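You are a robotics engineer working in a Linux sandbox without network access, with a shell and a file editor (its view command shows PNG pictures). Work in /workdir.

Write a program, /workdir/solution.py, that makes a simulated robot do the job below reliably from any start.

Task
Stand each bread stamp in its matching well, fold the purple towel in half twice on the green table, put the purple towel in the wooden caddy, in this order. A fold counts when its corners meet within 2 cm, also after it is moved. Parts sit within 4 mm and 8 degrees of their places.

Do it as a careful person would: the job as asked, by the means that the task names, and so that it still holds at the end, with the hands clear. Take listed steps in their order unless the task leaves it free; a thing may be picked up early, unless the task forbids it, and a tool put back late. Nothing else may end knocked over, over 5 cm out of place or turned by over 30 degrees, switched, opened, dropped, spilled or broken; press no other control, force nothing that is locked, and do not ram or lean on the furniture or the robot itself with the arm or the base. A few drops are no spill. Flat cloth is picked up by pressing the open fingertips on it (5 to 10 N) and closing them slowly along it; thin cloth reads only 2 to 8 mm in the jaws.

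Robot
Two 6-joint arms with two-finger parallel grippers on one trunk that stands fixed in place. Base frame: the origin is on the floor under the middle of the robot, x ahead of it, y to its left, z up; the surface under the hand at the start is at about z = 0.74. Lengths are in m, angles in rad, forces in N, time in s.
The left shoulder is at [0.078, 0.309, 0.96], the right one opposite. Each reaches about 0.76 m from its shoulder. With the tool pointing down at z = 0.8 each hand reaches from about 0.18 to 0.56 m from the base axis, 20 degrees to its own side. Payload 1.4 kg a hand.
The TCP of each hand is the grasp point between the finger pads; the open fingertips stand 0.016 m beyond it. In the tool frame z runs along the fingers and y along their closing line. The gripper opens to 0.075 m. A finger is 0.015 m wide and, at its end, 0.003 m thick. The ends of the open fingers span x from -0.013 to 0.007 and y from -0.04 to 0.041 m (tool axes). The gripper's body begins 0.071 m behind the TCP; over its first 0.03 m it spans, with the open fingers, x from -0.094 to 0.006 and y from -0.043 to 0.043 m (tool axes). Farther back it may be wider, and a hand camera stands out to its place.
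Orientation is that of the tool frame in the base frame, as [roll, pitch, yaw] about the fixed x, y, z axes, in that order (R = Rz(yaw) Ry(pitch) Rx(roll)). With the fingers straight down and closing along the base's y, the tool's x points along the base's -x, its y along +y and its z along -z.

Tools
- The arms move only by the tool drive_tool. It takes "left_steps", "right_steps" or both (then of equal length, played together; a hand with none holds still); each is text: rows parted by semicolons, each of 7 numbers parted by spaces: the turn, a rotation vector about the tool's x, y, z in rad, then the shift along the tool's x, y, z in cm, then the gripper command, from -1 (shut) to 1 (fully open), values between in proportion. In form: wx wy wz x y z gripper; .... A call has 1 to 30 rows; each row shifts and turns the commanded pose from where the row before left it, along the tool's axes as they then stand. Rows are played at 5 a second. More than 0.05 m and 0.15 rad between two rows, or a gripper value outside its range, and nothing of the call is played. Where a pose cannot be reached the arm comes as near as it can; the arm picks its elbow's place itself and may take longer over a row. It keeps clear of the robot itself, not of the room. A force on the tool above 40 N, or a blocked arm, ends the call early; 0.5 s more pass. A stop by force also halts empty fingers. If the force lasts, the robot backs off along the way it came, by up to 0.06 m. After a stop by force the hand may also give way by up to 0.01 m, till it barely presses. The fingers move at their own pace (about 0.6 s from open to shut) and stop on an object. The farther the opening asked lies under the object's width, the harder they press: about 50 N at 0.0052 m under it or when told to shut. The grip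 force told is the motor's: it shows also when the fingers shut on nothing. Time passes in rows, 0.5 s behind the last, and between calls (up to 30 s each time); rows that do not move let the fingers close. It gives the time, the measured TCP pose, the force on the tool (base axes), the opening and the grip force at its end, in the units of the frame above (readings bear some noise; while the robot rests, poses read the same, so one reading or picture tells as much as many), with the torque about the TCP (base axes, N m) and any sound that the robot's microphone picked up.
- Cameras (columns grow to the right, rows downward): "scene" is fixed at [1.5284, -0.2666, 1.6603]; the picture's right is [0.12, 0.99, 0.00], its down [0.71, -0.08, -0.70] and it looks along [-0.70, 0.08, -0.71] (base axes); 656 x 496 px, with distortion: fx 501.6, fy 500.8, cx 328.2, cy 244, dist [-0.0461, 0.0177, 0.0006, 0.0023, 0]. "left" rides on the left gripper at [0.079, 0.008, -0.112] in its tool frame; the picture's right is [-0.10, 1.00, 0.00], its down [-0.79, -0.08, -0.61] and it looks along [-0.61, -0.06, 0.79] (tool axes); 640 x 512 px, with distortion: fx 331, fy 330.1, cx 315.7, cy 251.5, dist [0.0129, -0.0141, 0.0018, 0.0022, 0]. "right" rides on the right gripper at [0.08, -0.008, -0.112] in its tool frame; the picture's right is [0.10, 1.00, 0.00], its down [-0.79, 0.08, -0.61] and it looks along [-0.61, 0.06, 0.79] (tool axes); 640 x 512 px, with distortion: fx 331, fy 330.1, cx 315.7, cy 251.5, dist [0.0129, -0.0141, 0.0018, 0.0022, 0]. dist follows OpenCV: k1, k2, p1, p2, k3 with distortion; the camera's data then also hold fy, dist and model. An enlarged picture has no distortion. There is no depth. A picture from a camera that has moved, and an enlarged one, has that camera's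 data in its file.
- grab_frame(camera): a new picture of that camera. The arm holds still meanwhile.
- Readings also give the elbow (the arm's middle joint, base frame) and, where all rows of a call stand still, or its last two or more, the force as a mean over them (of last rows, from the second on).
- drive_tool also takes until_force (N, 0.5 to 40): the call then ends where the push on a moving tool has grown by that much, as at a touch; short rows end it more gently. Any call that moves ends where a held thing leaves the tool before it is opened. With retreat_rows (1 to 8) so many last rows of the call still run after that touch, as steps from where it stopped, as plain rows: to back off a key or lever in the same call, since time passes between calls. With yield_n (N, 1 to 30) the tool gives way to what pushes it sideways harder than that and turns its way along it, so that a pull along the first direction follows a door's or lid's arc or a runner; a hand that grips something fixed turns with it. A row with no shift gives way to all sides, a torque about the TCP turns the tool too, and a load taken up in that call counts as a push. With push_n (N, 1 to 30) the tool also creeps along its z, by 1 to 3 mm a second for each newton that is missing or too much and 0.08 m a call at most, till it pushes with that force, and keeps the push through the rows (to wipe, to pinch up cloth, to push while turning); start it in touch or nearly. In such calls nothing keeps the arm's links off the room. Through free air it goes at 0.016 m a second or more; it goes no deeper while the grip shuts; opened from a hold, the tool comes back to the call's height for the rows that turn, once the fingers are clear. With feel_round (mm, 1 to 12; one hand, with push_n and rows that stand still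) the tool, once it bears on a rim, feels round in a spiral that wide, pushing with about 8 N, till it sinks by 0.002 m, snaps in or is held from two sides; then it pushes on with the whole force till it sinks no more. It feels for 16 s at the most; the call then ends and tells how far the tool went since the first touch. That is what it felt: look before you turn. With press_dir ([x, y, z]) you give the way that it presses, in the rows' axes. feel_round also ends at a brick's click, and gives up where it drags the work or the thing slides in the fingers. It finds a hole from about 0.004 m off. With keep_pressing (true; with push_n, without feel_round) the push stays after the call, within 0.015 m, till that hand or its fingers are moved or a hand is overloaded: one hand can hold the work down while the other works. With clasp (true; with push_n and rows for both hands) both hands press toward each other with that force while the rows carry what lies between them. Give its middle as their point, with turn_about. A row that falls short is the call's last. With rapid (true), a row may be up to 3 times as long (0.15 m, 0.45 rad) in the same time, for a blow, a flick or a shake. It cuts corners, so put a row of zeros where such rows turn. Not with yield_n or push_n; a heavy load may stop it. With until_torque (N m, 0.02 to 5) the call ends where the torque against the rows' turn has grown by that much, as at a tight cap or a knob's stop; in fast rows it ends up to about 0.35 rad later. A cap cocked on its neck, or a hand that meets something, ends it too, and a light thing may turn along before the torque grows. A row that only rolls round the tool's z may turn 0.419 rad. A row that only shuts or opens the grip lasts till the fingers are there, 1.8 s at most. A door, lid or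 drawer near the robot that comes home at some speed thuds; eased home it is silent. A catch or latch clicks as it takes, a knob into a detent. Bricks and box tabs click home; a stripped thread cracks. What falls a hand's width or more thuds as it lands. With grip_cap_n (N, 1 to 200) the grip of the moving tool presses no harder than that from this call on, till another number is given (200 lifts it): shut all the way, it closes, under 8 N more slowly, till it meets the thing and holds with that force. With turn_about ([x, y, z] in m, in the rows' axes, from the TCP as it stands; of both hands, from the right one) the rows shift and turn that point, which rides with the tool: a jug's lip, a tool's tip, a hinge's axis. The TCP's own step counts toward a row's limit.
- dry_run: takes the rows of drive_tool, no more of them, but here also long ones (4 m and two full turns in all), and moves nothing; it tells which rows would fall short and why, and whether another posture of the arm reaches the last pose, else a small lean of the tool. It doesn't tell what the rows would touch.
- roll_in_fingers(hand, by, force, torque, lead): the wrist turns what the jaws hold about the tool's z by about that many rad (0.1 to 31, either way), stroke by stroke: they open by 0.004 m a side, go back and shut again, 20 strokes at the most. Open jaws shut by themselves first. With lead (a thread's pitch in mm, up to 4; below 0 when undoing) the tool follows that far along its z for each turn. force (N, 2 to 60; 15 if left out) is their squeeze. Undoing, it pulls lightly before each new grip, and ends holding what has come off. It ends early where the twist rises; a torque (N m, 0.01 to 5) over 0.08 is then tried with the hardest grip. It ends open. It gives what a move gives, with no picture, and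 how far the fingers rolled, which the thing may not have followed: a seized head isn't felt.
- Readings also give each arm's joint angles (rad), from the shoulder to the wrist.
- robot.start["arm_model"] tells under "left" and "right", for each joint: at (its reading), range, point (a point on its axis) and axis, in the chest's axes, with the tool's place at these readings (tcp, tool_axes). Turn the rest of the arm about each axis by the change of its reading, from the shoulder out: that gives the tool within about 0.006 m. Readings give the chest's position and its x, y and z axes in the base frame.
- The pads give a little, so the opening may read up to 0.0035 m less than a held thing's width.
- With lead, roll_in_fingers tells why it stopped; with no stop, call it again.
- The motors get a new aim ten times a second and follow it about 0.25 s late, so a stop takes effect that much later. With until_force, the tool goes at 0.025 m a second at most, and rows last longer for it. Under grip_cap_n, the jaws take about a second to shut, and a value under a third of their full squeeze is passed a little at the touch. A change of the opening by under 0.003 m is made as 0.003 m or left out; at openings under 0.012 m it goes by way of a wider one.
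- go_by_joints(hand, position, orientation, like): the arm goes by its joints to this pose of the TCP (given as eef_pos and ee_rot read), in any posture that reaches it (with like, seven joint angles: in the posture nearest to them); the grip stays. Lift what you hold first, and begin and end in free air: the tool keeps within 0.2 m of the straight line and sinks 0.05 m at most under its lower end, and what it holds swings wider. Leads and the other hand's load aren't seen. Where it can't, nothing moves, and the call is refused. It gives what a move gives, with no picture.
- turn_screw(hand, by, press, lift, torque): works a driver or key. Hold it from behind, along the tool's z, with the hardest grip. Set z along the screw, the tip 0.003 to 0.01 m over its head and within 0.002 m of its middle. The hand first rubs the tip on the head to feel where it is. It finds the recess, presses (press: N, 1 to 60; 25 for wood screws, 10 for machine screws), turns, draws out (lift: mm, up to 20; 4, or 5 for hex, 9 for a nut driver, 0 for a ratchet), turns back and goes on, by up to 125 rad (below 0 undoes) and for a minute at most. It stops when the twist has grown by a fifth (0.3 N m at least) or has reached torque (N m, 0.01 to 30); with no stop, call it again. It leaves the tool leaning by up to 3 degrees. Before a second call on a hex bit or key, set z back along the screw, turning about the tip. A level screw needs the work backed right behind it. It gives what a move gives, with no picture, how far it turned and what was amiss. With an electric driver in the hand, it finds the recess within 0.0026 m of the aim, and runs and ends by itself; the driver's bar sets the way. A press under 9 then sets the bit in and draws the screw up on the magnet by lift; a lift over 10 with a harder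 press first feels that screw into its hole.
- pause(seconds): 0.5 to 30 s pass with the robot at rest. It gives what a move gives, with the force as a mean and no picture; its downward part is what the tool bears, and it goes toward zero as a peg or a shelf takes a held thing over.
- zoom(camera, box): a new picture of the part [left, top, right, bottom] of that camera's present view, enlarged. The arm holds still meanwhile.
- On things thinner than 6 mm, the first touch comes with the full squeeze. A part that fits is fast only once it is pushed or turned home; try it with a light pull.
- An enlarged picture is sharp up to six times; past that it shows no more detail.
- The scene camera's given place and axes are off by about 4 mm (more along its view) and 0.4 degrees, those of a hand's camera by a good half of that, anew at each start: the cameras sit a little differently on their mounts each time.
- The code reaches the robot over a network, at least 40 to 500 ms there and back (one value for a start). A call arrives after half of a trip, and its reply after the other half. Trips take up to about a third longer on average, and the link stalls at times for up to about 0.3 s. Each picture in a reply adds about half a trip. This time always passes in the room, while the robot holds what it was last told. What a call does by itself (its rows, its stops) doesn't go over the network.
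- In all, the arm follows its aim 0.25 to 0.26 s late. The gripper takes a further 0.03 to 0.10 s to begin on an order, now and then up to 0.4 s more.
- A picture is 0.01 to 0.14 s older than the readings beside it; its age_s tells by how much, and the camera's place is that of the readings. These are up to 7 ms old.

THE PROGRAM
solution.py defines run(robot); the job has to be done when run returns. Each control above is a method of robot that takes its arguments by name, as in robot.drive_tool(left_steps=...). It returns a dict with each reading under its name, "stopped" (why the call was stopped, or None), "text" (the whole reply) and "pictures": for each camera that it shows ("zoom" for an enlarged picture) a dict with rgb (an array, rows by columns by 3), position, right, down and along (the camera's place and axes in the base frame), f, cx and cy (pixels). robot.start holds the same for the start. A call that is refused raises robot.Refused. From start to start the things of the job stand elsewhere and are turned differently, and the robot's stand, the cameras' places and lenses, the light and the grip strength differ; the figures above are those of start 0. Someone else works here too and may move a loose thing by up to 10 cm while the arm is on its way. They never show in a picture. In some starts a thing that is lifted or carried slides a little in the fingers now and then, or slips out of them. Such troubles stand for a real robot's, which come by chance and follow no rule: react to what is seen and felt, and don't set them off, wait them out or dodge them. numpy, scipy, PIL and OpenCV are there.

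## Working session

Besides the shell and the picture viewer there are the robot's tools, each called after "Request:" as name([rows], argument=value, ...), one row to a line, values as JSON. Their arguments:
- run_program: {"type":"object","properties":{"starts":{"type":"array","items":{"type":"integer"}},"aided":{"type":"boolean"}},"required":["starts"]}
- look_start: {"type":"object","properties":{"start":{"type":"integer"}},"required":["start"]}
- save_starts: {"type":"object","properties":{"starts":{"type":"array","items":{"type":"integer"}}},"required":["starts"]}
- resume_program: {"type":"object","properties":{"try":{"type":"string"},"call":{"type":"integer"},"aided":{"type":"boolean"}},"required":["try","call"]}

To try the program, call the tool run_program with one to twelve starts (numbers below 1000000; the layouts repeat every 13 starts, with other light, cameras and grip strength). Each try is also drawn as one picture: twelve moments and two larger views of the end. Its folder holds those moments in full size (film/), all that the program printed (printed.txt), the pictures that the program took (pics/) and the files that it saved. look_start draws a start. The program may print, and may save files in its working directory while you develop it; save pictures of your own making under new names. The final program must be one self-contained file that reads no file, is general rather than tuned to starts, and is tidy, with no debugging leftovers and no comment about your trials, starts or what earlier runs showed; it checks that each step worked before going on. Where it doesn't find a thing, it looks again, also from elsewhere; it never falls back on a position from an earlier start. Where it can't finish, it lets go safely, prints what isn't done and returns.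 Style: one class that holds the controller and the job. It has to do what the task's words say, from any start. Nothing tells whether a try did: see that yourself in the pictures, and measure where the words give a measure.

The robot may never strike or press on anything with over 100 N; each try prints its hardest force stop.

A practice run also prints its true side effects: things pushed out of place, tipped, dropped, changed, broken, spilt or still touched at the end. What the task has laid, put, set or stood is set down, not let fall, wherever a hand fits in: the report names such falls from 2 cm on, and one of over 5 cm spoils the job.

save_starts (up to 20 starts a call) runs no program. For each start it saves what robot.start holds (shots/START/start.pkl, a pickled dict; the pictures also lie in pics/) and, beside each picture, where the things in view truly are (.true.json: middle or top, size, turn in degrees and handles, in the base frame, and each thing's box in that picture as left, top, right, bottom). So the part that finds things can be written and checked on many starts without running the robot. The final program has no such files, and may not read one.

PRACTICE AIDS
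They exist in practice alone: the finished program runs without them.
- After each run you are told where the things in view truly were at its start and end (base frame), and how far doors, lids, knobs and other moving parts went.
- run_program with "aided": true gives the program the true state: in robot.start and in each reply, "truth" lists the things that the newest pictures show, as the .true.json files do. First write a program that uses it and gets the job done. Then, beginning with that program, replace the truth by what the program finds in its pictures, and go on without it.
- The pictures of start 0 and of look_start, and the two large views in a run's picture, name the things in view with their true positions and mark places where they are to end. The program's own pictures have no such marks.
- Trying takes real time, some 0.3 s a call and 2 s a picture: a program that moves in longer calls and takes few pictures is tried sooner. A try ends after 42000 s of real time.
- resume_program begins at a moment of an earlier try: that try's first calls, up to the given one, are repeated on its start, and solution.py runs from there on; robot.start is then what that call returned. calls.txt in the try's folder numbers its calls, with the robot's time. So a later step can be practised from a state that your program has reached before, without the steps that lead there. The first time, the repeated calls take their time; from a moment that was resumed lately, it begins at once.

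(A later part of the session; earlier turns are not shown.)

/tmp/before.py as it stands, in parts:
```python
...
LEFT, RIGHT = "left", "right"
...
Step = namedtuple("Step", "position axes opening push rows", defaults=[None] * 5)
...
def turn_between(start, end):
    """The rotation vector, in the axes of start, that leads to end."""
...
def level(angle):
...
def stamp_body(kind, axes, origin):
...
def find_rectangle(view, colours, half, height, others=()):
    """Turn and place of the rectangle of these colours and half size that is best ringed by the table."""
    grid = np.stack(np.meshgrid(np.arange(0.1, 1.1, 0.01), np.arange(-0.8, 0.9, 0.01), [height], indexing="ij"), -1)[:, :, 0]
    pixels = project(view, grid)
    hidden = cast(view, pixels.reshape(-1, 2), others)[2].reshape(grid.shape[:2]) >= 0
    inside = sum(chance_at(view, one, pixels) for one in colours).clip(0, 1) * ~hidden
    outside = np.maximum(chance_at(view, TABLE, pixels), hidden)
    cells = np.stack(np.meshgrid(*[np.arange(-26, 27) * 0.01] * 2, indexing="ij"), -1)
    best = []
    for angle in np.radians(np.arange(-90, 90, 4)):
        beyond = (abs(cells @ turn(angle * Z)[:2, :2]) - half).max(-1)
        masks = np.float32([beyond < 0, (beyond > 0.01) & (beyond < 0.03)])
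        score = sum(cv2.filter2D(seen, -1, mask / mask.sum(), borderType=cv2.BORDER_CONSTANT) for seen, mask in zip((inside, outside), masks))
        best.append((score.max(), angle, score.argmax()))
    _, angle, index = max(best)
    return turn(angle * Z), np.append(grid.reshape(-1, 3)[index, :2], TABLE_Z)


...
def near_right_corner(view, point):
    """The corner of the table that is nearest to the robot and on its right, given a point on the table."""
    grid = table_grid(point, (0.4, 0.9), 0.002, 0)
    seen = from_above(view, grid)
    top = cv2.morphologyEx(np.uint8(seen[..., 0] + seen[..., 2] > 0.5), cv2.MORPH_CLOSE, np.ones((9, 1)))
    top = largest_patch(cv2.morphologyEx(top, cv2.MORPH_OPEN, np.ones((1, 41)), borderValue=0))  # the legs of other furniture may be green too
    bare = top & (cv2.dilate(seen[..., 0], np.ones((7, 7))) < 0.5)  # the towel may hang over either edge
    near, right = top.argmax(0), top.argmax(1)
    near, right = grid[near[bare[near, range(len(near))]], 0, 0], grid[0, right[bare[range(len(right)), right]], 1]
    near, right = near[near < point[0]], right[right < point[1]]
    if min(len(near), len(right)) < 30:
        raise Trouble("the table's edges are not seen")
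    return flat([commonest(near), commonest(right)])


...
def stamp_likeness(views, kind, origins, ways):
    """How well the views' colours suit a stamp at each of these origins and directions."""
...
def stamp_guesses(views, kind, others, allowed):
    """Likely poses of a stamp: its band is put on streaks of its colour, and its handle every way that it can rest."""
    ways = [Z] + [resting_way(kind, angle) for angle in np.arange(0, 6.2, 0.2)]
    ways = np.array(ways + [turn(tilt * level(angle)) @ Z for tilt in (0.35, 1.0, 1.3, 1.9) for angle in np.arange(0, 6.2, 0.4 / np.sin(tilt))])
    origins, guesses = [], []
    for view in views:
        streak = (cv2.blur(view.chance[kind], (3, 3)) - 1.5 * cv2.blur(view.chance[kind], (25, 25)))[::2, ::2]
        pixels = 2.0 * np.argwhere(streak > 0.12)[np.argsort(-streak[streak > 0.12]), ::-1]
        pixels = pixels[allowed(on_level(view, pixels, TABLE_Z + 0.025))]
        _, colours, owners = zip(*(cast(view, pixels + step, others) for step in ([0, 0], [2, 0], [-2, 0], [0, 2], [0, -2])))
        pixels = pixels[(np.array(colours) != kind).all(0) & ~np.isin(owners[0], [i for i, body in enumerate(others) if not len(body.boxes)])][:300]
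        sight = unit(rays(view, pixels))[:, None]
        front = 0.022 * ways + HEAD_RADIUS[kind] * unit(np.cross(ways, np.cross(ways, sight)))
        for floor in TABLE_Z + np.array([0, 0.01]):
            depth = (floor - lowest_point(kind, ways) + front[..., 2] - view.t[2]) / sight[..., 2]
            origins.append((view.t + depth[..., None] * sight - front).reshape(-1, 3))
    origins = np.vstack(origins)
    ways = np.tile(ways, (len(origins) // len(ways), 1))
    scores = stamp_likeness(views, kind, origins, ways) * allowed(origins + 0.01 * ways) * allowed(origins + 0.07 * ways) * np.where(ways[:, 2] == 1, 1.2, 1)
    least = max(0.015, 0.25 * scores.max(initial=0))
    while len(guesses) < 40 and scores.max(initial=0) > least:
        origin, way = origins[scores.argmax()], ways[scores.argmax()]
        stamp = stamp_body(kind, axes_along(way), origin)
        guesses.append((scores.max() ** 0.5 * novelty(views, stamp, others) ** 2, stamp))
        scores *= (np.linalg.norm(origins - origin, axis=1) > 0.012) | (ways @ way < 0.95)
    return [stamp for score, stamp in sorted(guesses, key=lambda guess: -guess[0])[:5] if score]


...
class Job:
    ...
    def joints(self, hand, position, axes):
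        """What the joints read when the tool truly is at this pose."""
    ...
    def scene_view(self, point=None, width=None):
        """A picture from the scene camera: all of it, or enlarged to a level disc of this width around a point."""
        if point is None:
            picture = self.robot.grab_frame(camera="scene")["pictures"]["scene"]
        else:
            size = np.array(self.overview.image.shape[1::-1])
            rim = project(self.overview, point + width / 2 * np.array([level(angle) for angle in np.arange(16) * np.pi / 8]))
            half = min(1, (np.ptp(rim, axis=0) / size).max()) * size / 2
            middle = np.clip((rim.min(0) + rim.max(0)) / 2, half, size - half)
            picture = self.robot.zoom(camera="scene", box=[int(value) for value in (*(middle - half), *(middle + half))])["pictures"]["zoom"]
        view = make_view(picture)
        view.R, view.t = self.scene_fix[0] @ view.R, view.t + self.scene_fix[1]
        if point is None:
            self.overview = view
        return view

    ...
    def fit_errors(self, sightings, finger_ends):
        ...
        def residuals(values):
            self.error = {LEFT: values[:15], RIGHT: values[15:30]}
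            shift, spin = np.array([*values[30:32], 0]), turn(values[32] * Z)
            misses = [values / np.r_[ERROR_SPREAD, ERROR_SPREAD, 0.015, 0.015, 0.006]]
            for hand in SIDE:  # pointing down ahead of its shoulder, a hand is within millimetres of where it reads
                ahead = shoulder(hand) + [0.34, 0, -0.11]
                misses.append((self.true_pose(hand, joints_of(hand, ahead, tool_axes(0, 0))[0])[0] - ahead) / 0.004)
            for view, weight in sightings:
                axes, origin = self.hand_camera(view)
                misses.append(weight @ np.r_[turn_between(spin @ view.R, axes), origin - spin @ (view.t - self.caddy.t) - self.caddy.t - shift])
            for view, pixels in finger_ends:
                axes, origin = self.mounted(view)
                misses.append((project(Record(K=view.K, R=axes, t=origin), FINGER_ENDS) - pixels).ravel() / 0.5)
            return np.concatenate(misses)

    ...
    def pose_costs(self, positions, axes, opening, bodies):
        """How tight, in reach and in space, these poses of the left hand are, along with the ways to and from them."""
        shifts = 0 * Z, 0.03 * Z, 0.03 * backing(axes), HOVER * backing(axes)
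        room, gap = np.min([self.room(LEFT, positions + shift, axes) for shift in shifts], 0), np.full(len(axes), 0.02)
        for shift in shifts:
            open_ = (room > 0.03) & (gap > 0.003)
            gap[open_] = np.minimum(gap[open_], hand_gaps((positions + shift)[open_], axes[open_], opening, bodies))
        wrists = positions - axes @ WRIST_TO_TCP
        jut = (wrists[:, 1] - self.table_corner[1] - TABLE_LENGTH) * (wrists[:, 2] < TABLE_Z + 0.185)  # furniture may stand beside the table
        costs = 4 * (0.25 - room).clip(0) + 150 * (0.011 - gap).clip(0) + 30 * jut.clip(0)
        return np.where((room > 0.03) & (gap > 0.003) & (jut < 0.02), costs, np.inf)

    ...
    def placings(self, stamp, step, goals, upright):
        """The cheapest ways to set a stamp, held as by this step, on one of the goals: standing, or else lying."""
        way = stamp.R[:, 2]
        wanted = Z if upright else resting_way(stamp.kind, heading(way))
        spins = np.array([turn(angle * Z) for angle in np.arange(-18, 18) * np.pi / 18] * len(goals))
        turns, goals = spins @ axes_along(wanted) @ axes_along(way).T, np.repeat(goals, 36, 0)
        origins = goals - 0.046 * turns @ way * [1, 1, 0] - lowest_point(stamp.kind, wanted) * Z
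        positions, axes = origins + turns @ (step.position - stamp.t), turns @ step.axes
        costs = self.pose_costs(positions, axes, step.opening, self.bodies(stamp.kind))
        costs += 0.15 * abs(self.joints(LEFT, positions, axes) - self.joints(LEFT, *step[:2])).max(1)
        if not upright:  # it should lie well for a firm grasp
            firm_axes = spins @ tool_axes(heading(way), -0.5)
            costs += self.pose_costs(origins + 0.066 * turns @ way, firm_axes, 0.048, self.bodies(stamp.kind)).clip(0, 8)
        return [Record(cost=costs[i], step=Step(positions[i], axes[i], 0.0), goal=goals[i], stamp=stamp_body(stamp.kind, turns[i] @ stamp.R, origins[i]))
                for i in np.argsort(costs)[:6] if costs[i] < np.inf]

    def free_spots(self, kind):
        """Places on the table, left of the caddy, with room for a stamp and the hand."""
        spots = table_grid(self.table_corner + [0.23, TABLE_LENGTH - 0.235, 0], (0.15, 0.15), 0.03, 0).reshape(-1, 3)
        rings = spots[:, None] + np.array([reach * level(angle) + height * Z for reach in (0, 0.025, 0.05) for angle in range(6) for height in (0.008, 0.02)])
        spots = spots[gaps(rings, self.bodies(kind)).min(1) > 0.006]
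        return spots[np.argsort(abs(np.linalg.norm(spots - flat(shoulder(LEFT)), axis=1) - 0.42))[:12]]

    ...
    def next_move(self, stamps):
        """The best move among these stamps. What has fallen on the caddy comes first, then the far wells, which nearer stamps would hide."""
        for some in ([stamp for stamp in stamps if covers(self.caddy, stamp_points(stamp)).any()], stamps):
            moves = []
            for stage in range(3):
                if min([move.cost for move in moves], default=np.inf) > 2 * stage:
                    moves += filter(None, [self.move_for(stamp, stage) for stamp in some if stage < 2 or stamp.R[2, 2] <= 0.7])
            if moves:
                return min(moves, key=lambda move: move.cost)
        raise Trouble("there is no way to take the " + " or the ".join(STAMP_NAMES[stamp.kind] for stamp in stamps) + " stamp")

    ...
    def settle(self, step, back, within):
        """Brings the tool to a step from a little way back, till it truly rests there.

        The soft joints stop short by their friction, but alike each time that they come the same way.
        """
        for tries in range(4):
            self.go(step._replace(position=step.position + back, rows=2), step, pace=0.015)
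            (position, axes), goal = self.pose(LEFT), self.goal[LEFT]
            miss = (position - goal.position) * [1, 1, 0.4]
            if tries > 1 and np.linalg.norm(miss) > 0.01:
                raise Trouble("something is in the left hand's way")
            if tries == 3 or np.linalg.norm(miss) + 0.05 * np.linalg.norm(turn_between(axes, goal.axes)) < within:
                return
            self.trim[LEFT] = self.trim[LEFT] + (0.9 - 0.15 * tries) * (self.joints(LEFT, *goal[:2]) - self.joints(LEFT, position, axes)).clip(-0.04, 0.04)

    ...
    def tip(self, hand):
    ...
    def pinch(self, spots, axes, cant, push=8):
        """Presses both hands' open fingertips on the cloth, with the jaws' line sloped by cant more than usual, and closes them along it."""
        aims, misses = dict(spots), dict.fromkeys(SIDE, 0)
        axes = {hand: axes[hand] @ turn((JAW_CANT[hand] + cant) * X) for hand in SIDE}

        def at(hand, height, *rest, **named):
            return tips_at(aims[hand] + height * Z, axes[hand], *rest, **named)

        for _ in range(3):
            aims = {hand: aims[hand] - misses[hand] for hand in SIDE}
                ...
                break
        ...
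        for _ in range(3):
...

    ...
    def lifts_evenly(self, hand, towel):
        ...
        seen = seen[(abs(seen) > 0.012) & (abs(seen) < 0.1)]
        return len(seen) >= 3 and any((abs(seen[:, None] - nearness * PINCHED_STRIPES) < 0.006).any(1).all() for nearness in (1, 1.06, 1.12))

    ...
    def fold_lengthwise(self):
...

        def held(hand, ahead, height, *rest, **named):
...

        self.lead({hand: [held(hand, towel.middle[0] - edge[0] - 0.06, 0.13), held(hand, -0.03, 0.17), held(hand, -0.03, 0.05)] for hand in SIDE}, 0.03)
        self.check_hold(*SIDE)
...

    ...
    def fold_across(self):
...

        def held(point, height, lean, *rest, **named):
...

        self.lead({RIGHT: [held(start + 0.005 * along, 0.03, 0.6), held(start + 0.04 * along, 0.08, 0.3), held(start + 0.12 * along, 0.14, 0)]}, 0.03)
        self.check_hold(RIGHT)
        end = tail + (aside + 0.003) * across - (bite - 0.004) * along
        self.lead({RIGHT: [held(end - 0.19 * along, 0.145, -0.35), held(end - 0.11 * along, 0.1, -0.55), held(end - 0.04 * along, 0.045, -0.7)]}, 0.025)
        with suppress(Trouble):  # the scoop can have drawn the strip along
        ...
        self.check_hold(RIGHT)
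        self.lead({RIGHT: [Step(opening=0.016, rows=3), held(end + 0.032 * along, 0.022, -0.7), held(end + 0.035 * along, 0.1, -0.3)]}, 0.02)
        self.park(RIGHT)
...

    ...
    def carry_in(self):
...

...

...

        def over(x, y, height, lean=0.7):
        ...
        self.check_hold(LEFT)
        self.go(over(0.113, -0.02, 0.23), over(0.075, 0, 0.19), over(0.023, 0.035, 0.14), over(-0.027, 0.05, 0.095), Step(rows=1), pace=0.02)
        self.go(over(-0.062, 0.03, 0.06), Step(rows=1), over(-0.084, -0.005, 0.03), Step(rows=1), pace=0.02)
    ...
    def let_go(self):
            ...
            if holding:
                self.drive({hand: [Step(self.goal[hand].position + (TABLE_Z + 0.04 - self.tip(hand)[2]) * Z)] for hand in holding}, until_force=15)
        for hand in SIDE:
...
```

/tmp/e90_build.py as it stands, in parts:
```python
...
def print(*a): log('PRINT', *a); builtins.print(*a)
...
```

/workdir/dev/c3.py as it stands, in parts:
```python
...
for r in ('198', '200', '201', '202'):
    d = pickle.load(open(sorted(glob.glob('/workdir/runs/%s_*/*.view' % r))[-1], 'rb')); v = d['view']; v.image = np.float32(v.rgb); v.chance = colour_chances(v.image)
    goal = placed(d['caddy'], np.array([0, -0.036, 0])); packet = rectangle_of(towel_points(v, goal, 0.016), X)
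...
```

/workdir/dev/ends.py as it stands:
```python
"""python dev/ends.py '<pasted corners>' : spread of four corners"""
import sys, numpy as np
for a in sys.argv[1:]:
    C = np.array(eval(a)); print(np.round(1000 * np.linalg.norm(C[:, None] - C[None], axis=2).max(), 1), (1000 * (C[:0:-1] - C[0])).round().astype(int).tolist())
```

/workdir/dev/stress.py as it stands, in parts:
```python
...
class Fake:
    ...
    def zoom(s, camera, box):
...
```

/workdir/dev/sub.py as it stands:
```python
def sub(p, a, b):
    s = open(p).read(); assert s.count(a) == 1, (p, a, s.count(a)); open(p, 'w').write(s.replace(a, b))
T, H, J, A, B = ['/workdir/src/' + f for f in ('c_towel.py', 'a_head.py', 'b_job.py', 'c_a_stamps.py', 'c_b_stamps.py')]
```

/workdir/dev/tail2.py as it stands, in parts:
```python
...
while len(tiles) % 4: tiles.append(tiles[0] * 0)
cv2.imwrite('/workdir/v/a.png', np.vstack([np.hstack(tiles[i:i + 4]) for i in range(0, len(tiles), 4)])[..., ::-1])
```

```bash
cd /workdir; python - <<'EOF'
exec(open('/workdir/dev/sub.py').read())
S = '/workdir/src/a_stamps.py'
def wrap(path, before, after, indent): sub(path, before + ' ' + after, before + '\n' + ' ' * indent + after)
wrap(H, "borderType=cv2.BORDER_CONSTANT)", "for seen, mask in zip((inside, outside), masks))", 20)
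sub(H, "  # the legs of other furniture may be green too", "  # without green furniture legs")
wrap(S, "@ Z for tilt in (0.35, 1.0, 1.3, 1.9)", "for angle in np.arange(0, 6.2, 0.4 / np.sin(tilt))])", 28)
wrap(S, "(np.array(colours) != kind).all(0)", "& ~np.isin(owners[0]", 24)
sub(S, "scores = stamp_likeness(views, kind, origins, ways) * allowed(origins + 0.01 * ways) * allowed(origins + 0.07 * ways) * np.where(ways[:, 2] == 1, 1.2, 1)",
    "scores = (stamp_likeness(views, kind, origins, ways) * allowed(origins + 0.01 * ways) * allowed(origins + 0.07 * ways)\n              * np.where(ways[:, 2] == 1, 1.2, 1))")
wrap(J, 'self.robot.zoom(camera="scene",', 'box=[int(value)', 38)
wrap(J, "np.r_[turn_between(spin @ view.R, axes),", "origin - spin @", 45)
sub(A, "  # furniture may stand beside the table", "  # toward other furniture")
wrap(A, "goal=goals[i],", "stamp=stamp_body(", 23)
wrap(A, "np.array([reach * level(angle) + height * Z", "for reach in (0, 0.025, 0.05)", 43)
sub(A, "The best move among these stamps. What has fallen on the caddy comes first, then the far wells, which nearer stamps would hide.", "The best move among these stamps: first for what has fallen on the caddy, then for the far wells, which others would hide.")
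sub(B, "            self.trim[LEFT] = self.trim[LEFT] + (0.9 - 0.15 * tries) * (self.joints(LEFT, *goal[:2]) - self.joints(LEFT, position, axes)).clip(-0.04, 0.04)",
    "            lag = self.joints(LEFT, *goal[:2]) - self.joints(LEFT, position, axes)\n            self.trim[LEFT] = self.trim[LEFT] + (0.9 - 0.15 * tries) * lag.clip(-0.04, 0.04)")
sub(T, "Presses both hands' open fingertips on the cloth, with the jaws' line sloped by cant more than usual, and closes them along it.", "Presses both hands' open fingertips on the cloth, the jaws' line sloped by an extra cant, and closes them along it.")
wrap(T, "< 0.006).any(1).all()", "for nearness in", 38)
wrap(T, "held(hand, -0.03, 0.17),", "held(hand, -0.03, 0.05)]", 26)
wrap(T, "held(start + 0.04 * along, 0.08, 0.3),", "held(start + 0.12", 27)
wrap(T, "held(end - 0.11 * along, 0.1, -0.55),", "held(end - 0.04", 27)
wrap(T, "held(end + 0.032 * along, 0.022, -0.7),", "held(end + 0.035", 27)
wrap(T, "over(-0.027, 0.05, 0.095),", "Step(rows=1), pace=0.02)", 16)
wrap(T, "- self.tip(hand)[2]) * Z)]", "for hand in holding}", 28)
EOF
python src/release.py; python - <<'EOF'
import ast, difflib
a, b = (ast.unparse(ast.parse(open(f).read())).split('\n') for f in ('/tmp/before.py', '/workdir/solution.py'))
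print('\n'.join(l[:200] for l in difflib.unified_diff(a, b, n=0, lineterm='')))
EOF
python /tmp/unused.py; grep -n 'open(\|pickle\|truth\|import ' solution.py; cp -r src old/src_0210; cp solution.py old/release_0210.py
```

```text
1767 lines
--- 
+++ 
@@ -945 +945 @@
-        """The best move among these stamps. What has fallen on the caddy comes first, then the far wells, which nearer stamps would hide."""
+        """The best move among these stamps: first for what has fallen on the caddy, then for the far wells, which others would hide."""
@@ -1039 +1039,2 @@
-            self.trim[LEFT] = self.trim[LEFT] + (0.9 - 0.15 * tries) * (self.joints(LEFT, *goal[:2]) - self.joints(LEFT, position, axes)).clip(-0.04, 0.04)
+            lag = self.joints(LEFT, *goal[:2]) - self.joints(LEFT, position, axes)
+            self.trim[LEFT] = self.trim[LEFT] + (0.9 - 0.15 * tries) * lag.clip(-0.04, 0.04)
@@ -1222 +1223 @@
-        """Presses both hands' open fingertips on the cloth, with the jaws' line sloped by cant more than usual, and closes them along it."""
+        """Presses both hands' open fingertips on the cloth, the jaws' line sloped by an extra cant, and closes them along it."""
once: ['__init__']
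consts: ['GREY']
attrs set()
fields set()
longest [132, 132, 133, 133, 133, 133, 133, 133, 133, 134, 135, 135, 135, 135, 135, 136, 136, 136, 136, 137, 137, 137, 137, 138, 138, 138, 138, 138, 139, 140]
7:import re
8:from collections import namedtuple
9:from contextlib import suppress
10:from itertools import product
11:from types import SimpleNamespace as Record
13:import cv2
14:import numpy as np
15:from scipy.optimize import least_squares
16:from scipy.spatial.transform import Rotation
17:from scipy.stats import theilslopes
```

Request:
run_program(starts=[1079,1080,1081,1082,1083,1087])

```text
start 1079: the program ran to its end; ended at 457 s after 211 calls; force stops 0; side effects: none; picture: runs/213_start1079/film.png
truly, at the start (base frame, m): wooden caddy middle [0.476, 0.097, 0.755], turned 89.0 degrees; smallest bread stamp middle [0.487, 0.3, 0.796], turned 90.0 degrees; small bread stamp middle [0.647, 0.314, 0.796], turned 8.0 degrees; medium bread stamp middle [0.313, 0.441, 0.757], turned -160.0 degrees; large bread stamp middle [0.426, 0.3, 0.796], turned 90.0 degrees; largest bread stamp middle [0.559, 0.333, 0.796], turned -11.0 degrees; purple towel middle [0.459, -0.414, 0.74], its own corners [[0.664, -0.214, 0.741], [0.353, -0.154, 0.742], [0.262, -0.606, 0.741], [0.573, -0.654, 0.715]], 100% lying open; green table top [0.67, -0.03, 0.74], turned 90.0 degrees; wooden caddy top [0.476, 0.061, 0.748], turned 89.0 degrees; stamp board middle [0.49, 0.3, 0.745], turned 90.0 degrees
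truly, at the end (base frame, m): wooden caddy middle [0.476, 0.097, 0.755], turned 89.0 degrees; smallest bread stamp middle [0.594, 0.196, 0.794], turned 130.0 degrees; small bread stamp middle [0.548, 0.196, 0.794], turned -12.0 degrees; medium bread stamp middle [0.497, 0.197, 0.794], turned -46.0 degrees; large bread stamp middle [0.44, 0.198, 0.794], turned 60.0 degrees; largest bread stamp middle [0.374, 0.199, 0.794], turned 13.0 degrees; purple towel middle [0.467, 0.064, 0.752], its own corners [[0.361, -0.009, 0.749], [0.36, -0.015, 0.751], [0.35, -0.004, 0.752], [0.353, -0.007, 0.754]], 27% lying open; green table top [0.67, -0.03, 0.74], turned 90.0 degrees; wooden caddy top [0.476, 0.061, 0.748], turned 89.0 degrees; stamp board middle [0.49, 0.3, 0.745], turned 90.0 degrees
truly, parts that move: noodle machine crank turns from 0 (shut) to 360 (open) degrees: -0 at the start, -0 to -0 on the way, -0 at the end
Done.

start 1080: the program ran to its end; ended at 481 s after 243 calls; force stops 0; side effects: none; picture: runs/213_start1080/film.png
truly, at the start (base frame, m): wooden caddy middle [0.47, 0.19, 0.755], turned 90.0 degrees; smallest bread stamp middle [0.485, 0.365, 0.796], turned 10.0 degrees; small bread stamp middle [0.645, 0.518, 0.755], turned 162.0 degrees; medium bread stamp middle [0.356, 0.4, 0.796], turned 90.0 degrees; large bread stamp middle [0.46, 0.422, 0.796], turned 12.0 degrees; largest bread stamp middle [0.56, 0.421, 0.796], turned -45.0 degrees; purple towel middle [0.446, -0.283, 0.741], its own corners [[0.595, -0.039, 0.741], [0.278, -0.057, 0.742], [0.301, -0.518, 0.741], [0.618, -0.5, 0.741]], 100% lying open; green table top [0.67, 0.07, 0.74], turned 90.0 degrees; wooden caddy top [0.47, 0.154,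 0.748], turned 90.0 degrees; stamp board middle [0.49, 0.4, 0.745], turned 90.0 degrees
truly, at the end (base frame, m): wooden caddy middle [0.47, 0.19, 0.755], turned 90.0 degrees; smallest bread stamp middle [0.586, 0.291, 0.794], turned 50.0 degrees; small bread stamp middle [0.539, 0.291, 0.794], turned 54.0 degrees; medium bread stamp middle [0.489, 0.291, 0.794], turned 61.0 degrees; large bread stamp middle [0.431, 0.291, 0.794], turned 12.0 degrees; largest bread stamp middle [0.366, 0.291, 0.794], turned -124.0 degrees; purple towel middle [0.466, 0.152, 0.752], its own corners [[0.36, 0.074, 0.749], [0.358, 0.066, 0.751], [0.36, 0.076, 0.752], [0.364, 0.071, 0.755]], 27% lying open; green table top [0.67, 0.07, 0.74], turned 90.0 degrees; wooden caddy top [0.47, 0.154, 0.748], turned 90.0 degrees; stamp board middle [0.49, 0.4, 0.745], turned 90.0 degrees
truly, parts that move: iron heat dial turns from 0 (shut) to 270 (open) degrees: 0 at the start, 0 to 0 on the way, 0 at the end; noodle machine crank turns from 0 (shut) to 360 (open) degrees: -0 at the start, -0 to -0 on the way, -0 at the end
Looking again: the small stamp did not stay as it was set.
Done.

start 1081: the program ran to its end; ended at 404 s after 208 calls; force stops 0; side effects: none; picture: runs/213_start1081/film.png
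truly, at the start (base frame, m): wooden caddy middle [0.47, 0.19, 0.755], turned 90.0 degrees; smallest bread stamp middle [0.493, 0.373, 0.796], turned -91.0 degrees; small bread stamp middle [0.628, 0.4, 0.796], turned 91.0 degrees; medium bread stamp middle [0.335, 0.413, 0.796], turned -56.0 degrees; large bread stamp middle [0.475, 0.545, 0.759], turned 2.0 degrees; largest bread stamp middle [0.557, 0.398, 0.796], turned 91.0 degrees; purple towel middle [0.407, -0.353, 0.736], its own corners [[0.596, -0.142, 0.741], [0.281, -0.104, 0.742], [0.254, -0.528, 0.69], [0.536, -0.535, 0.675]], 93% lying open; green table top [0.67, 0.07, 0.74], turned 90.0 degrees; wooden caddy top [0.47, 0.154, 0.748], turned 90.0 degrees; stamp board middle [0.493, 0.396, 0.745], turned 91.0 degrees; iron middle [0.43, 0.95, 0.935], turned 90.0 degrees; creased white napkin middle [0.129, 0.951, 0.86], its own corners [[0.283, 0.813, 0.86], [0.286, 1.075, 0.86], [-0.017, 1.083, 0.86], [-0.02, 0.821, 0.86]], 100% lying open
truly, at the end (base frame, m): wooden caddy middle [0.47, 0.19, 0.755], turned 90.0 degrees; smallest bread stamp middle [0.587, 0.291, 0.794], turned -81.0 degrees; small bread stamp middle [0.54, 0.291, 0.794], turned 42.0 degrees; medium bread stamp middle [0.488, 0.29, 0.794], turned -105.0 degrees; large bread stamp middle [0.43, 0.291, 0.794], turned -155.0 degrees; largest bread stamp middle [0.366, 0.292, 0.794], turned 122.0 degrees; purple towel middle [0.461, 0.153, 0.752], its own corners [[0.357, 0.078, 0.749], [0.359, 0.07, 0.751], [0.35, 0.079, 0.752], [0.353, 0.074, 0.754]], 26% lying open; green table top [0.67, 0.07, 0.74], turned 90.0 degrees; wooden caddy top [0.47, 0.154, 0.748], turned 90.0 degrees; stamp board middle [0.493, 0.396, 0.745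], turned 91.0 degrees
truly, parts that move: noodle machine crank turns from 0 (shut) to 360 (open) degrees: -0 at the start, -0 to -0 on the way, -0 at the end
Done.

start 1082: the program ran to its end; ended at 365 s after 200 calls; force stops 0; side effects: none; picture: runs/213_start1082/film.png
truly, at the start (base frame, m): wooden caddy middle [0.52, 0.24, 0.755], turned 90.0 degrees; smallest bread stamp middle [0.529, 0.481, 0.796], turned -83.0 degrees; small bread stamp middle [0.684, 0.418, 0.796], turned -176.0 degrees; medium bread stamp middle [0.406, 0.456, 0.796], turned 90.0 degrees; large bread stamp middle [0.476, 0.455, 0.796], turned 90.0 degrees; largest bread stamp middle [0.604, 0.455, 0.796], turned 90.0 degrees; purple towel middle [0.464, -0.298, 0.737], its own corners [[0.656, -0.089, 0.741], [0.342, -0.045, 0.742], [0.287, -0.501, 0.713], [0.589, -0.496, 0.679]], 95% lying open; green table top [0.72, 0.12, 0.74], turned 90.0 degrees; wooden caddy top [0.52, 0.204, 0.748], turned 90.0 degrees; stamp board middle [0.54, 0.455, 0.745], turned 90.0 degrees
truly, at the end (base frame, m): wooden caddy middle [0.52, 0.24, 0.755], turned 90.0 degrees; smallest bread stamp middle [0.636, 0.341, 0.794], turned -73.0 degrees; small bread stamp middle [0.591, 0.341, 0.794], turned -176.0 degrees; medium bread stamp middle [0.539, 0.34, 0.794], turned 50.0 degrees; large bread stamp middle [0.481, 0.341, 0.794], turned 80.0 degrees; largest bread stamp middle [0.417, 0.34, 0.794], turned 139.0 degrees; purple towel middle [0.524, 0.199, 0.752], its own corners [[0.417, 0.127, 0.749], [0.417, 0.119, 0.751], [0.413, 0.127, 0.752], [0.415, 0.121, 0.755]], 26% lying open; green table top [0.72, 0.12, 0.74], turned 90.0 degrees; wooden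 caddy top [0.52, 0.204, 0.748], turned 90.0 degrees; stamp board middle [0.54, 0.455, 0.745], turned 90.0 degrees
truly, parts that move: noodle machine crank turns from 0 (shut) to 360 (open) degrees: -0 at the start, -0 to -0 on the way, -0 at the end
Done.

start 1083: the program ran to its end; ended at 380 s after 206 calls; force stops 0; side effects: none; picture: runs/213_start1083/film.png
truly, at the start (base frame, m): wooden caddy middle [0.47, 0.19, 0.755], turned 90.0 degrees; smallest bread stamp middle [0.479, 0.393, 0.796], turned 92.0 degrees; small bread stamp middle [0.612, 0.427, 0.796], turned 101.0 degrees; medium bread stamp middle [0.342, 0.416, 0.796], turned -164.0 degrees; large bread stamp middle [0.418, 0.391, 0.796], turned 92.0 degrees; largest bread stamp middle [0.546, 0.395, 0.796], turned 92.0 degrees; purple towel middle [0.457, -0.304, 0.741], its own corners [[0.643, -0.087, 0.741], [0.329, -0.055, 0.742], [0.278, -0.513, 0.741], [0.593, -0.546, 0.74]], 100% lying open; green table top [0.67, 0.07, 0.74], turned 90.0 degrees; wooden caddy top [0.47, 0.154, 0.748], turned 90.0 degrees; stamp board middle [0.482, 0.393, 0.745], turned 92.0 degrees
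truly, at the end (base frame, m): wooden caddy middle [0.47, 0.19, 0.755], turned 90.0 degrees; smallest bread stamp middle [0.587, 0.292, 0.794], turned 104.0 degrees; small bread stamp middle [0.541, 0.29, 0.794], turned 110.0 degrees; medium bread stamp middle [0.488, 0.29, 0.794], turned 175.0 degrees; large bread stamp middle [0.431, 0.29, 0.794], turned 62.0 degrees; largest bread stamp middle [0.367, 0.291, 0.794], turned 52.0 degrees; purple towel middle [0.468, 0.154, 0.752], its own corners [[0.362, 0.081, 0.749], [0.362, 0.075, 0.751], [0.358, 0.083, 0.752], [0.36, 0.078, 0.755]], 26% lying open; green table top [0.67, 0.07, 0.74], turned 90.0 degrees; wooden caddy top [0.47, 0.154, 0.748], turned 90.0 degrees; stamp board middle [0.482, 0.393, 0.745], turned 92.0 degrees
truly, parts that move: noodle machine crank turns from 0 (shut) to 360 (open) degrees: -0 at the start, -0 to -0 on the way, -0 at the end
Done.

start 1087: the program ran to its end; ended at 420 s after 222 calls; force stops 0; side effects: none; picture: runs/213_start1087/film.png
truly, at the start (base frame, m): wooden caddy middle [0.47, 0.19, 0.755], turned 90.0 degrees; smallest bread stamp middle [0.512, 0.375, 0.796], turned 83.0 degrees; small bread stamp middle [0.646, 0.4, 0.796], turned 55.0 degrees; medium bread stamp middle [0.35, 0.445, 0.796], turned -168.0 degrees; large bread stamp middle [0.456, 0.434, 0.796], turned 77.0 degrees; largest bread stamp middle [0.564, 0.435, 0.796], turned 93.0 degrees; purple towel middle [0.441, -0.336, 0.739], its own corners [[0.599, -0.099, 0.741], [0.282, -0.105, 0.742], [0.288, -0.545, 0.711], [0.604, -0.549, 0.717]], 99% lying open; green table top [0.67, 0.07, 0.74], turned 90.0 degrees; wooden caddy top [0.47, 0.154, 0.748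], turned 90.0 degrees; stamp board middle [0.498, 0.409, 0.745], turned 88.0 degrees
truly, at the end (base frame, m): wooden caddy middle [0.47, 0.19, 0.755], turned 90.0 degrees; smallest bread stamp middle [0.586, 0.291, 0.794], turned 54.0 degrees; small bread stamp middle [0.54, 0.291, 0.794], turned 65.0 degrees; medium bread stamp middle [0.489, 0.292, 0.794], turned 51.0 degrees; large bread stamp middle [0.432, 0.291, 0.794], turned 35.0 degrees; largest bread stamp middle [0.367, 0.291, 0.794], turned 123.0 degrees; purple towel middle [0.461, 0.153, 0.754], its own corners [[0.353, 0.078, 0.749], [0.356, 0.071, 0.751], [0.35, 0.079, 0.752], [0.354, 0.073, 0.754]], 26% lying open; green table top [0.67, 0.07, 0.74], turned 90.0 degrees; wooden caddy top [0.47, 0.154, 0.748], turned 90.0 degrees; stamp board middle [0.498, 0.409, 0.745], turned 88.0 degrees
truly, parts that move: noodle machine crank turns from 0 (shut) to 360 (open) degrees: -0 at the start, -0 to -0 on the way, -0 at the end
Looking again: a hand was stopped: stopped in row 1 (left hand): the held thing left the tool; the commanded pose is now the measured one.
Done.
```

```bash
cd /workdir; cmp solution.py old/release_0210.py && echo same; python dev/ends.py '[[0.361, -0.009, 0.749], [0.36, -0.015, 0.751], [0.35, -0.004, 0.752], [0.353, -0.007, 0.754]]' '[[0.36, 0.074, 0.749], [0.358, 0.066, 0.751], [0.36, 0.076, 0.752], [0.364, 0.071, 0.755]]' '[[0.357, 0.078, 0.749], [0.359, 0.07, 0.751], [0.35, 0.079, 0.752], [0.353, 0.074, 0.754]]' '[[0.417, 0.127, 0.749], [0.417, 0.119, 0.751], [0.413, 0.127, 0.752], [0.415, 0.121, 0.755]]' '[[0.362, 0.081, 0.749], [0.362, 0.075, 0.751], [0.358, 0.083, 0.752], [0.36, 0.078, 0.755]]' '[[0.353, 0.078, 0.749], [0.356, 0.071, 0.751], [0.35, 0.079, 0.752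], [0.354, 0.073, 0.754]]'; ls runs/213_start1087 runs/213_start1087/film; ls runs/213_start1087/pics | grep png | tail -8
cat > dev/endpics.py <<'EOF'
"""python dev/endpics.py RUN : the last enlarged pictures of each try"""
import sys, glob, cv2, numpy as np
t = []
for d in sorted(glob.glob('/workdir/runs/%s_*' % sys.argv[1])):
    im = cv2.imread(sorted(glob.glob(d + '/pics/*zoom*.png'))[-1]); cv2.putText(im, d[-4:], (4, 18), 0, 0.7, (0, 255, 255), 2); t.append(im)
while len(t) % 3: t.append(t[0] * 0)
cv2.imwrite('/workdir/v/a.png', np.vstack([np.hstack(t[i:i + 3]) for i in range(0, len(t), 3)]))
EOF
python dev/endpics.py 213
```

```text
same
14.9 [[-8, 2, 5], [-11, 5, 3], [-1, -6, 2]]
10.2 [[4, -3, 6], [0, 2, 3], [-2, -8, 2]]
12.8 [[-4, -4, 5], [-7, 1, 3], [2, -8, 2]]
9.0 [[-2, -6, 6], [-4, 0, 3], [0, -8, 2]]
9.0 [[-2, -3, 6], [-4, 2, 3], [0, -6, 2]]
10.0 [[1, -5, 5], [-3, 1, 3], [3, -7, 2]]
runs/213_start1087:
calls.txt
film
film.png
pics
printed.txt
solution.py

runs/213_start1087/film:
00_0s.png
01_23s.png
02_41s.png
03_63s.png
04_88s.png
05_120s.png
06_155s.png
07_183s.png
08_233s.png
09_294s.png
10_351s.png
11_420s.png
226_zoom.png
228_left.png
238_zoom.png
240_left.png
241_zoom.png
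253_zoom.png
255_zoom.png
257_left.png
```

View /workdir/v/a.png

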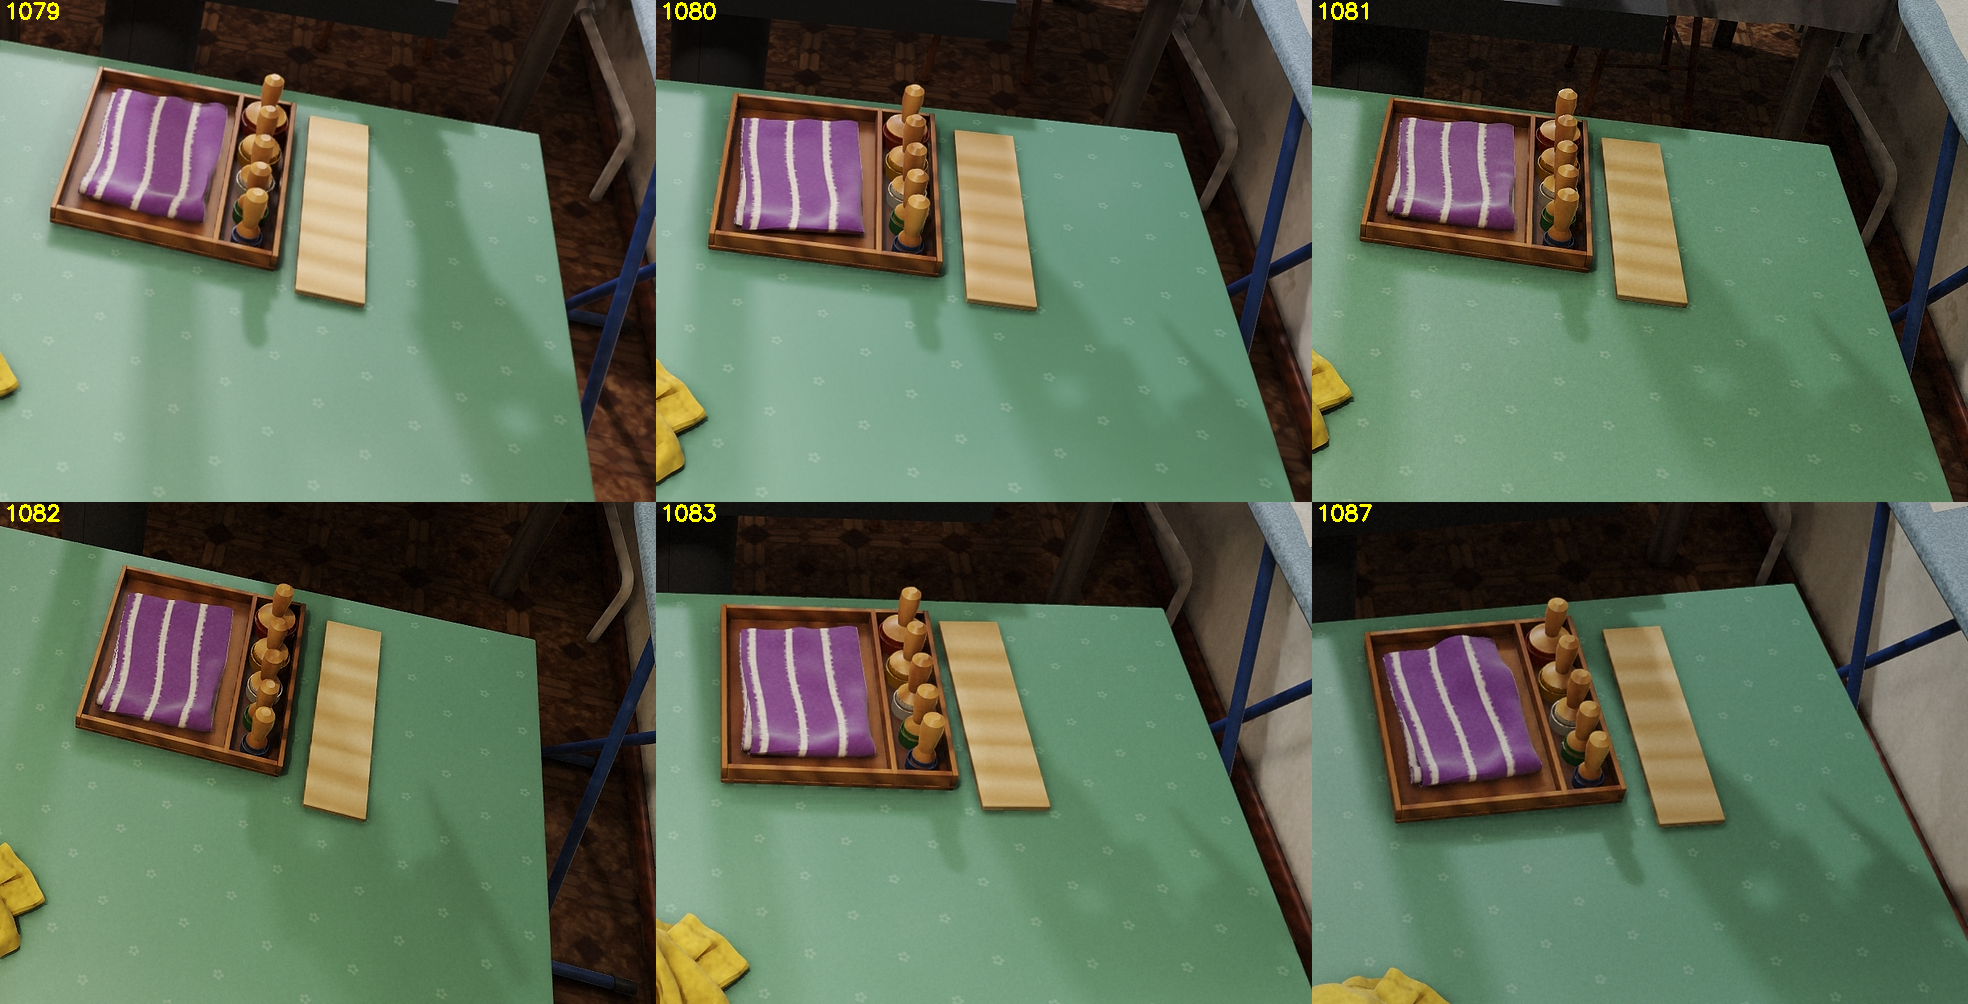

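```bash
cd /workdir; cmp solution.py old/release_0210.py && echo same; wc -l solution.py; ls runs | tail -5
```

```text
same
1766 solution.py
213_start1080
213_start1081
213_start1082
213_start1083
213_start1087
```

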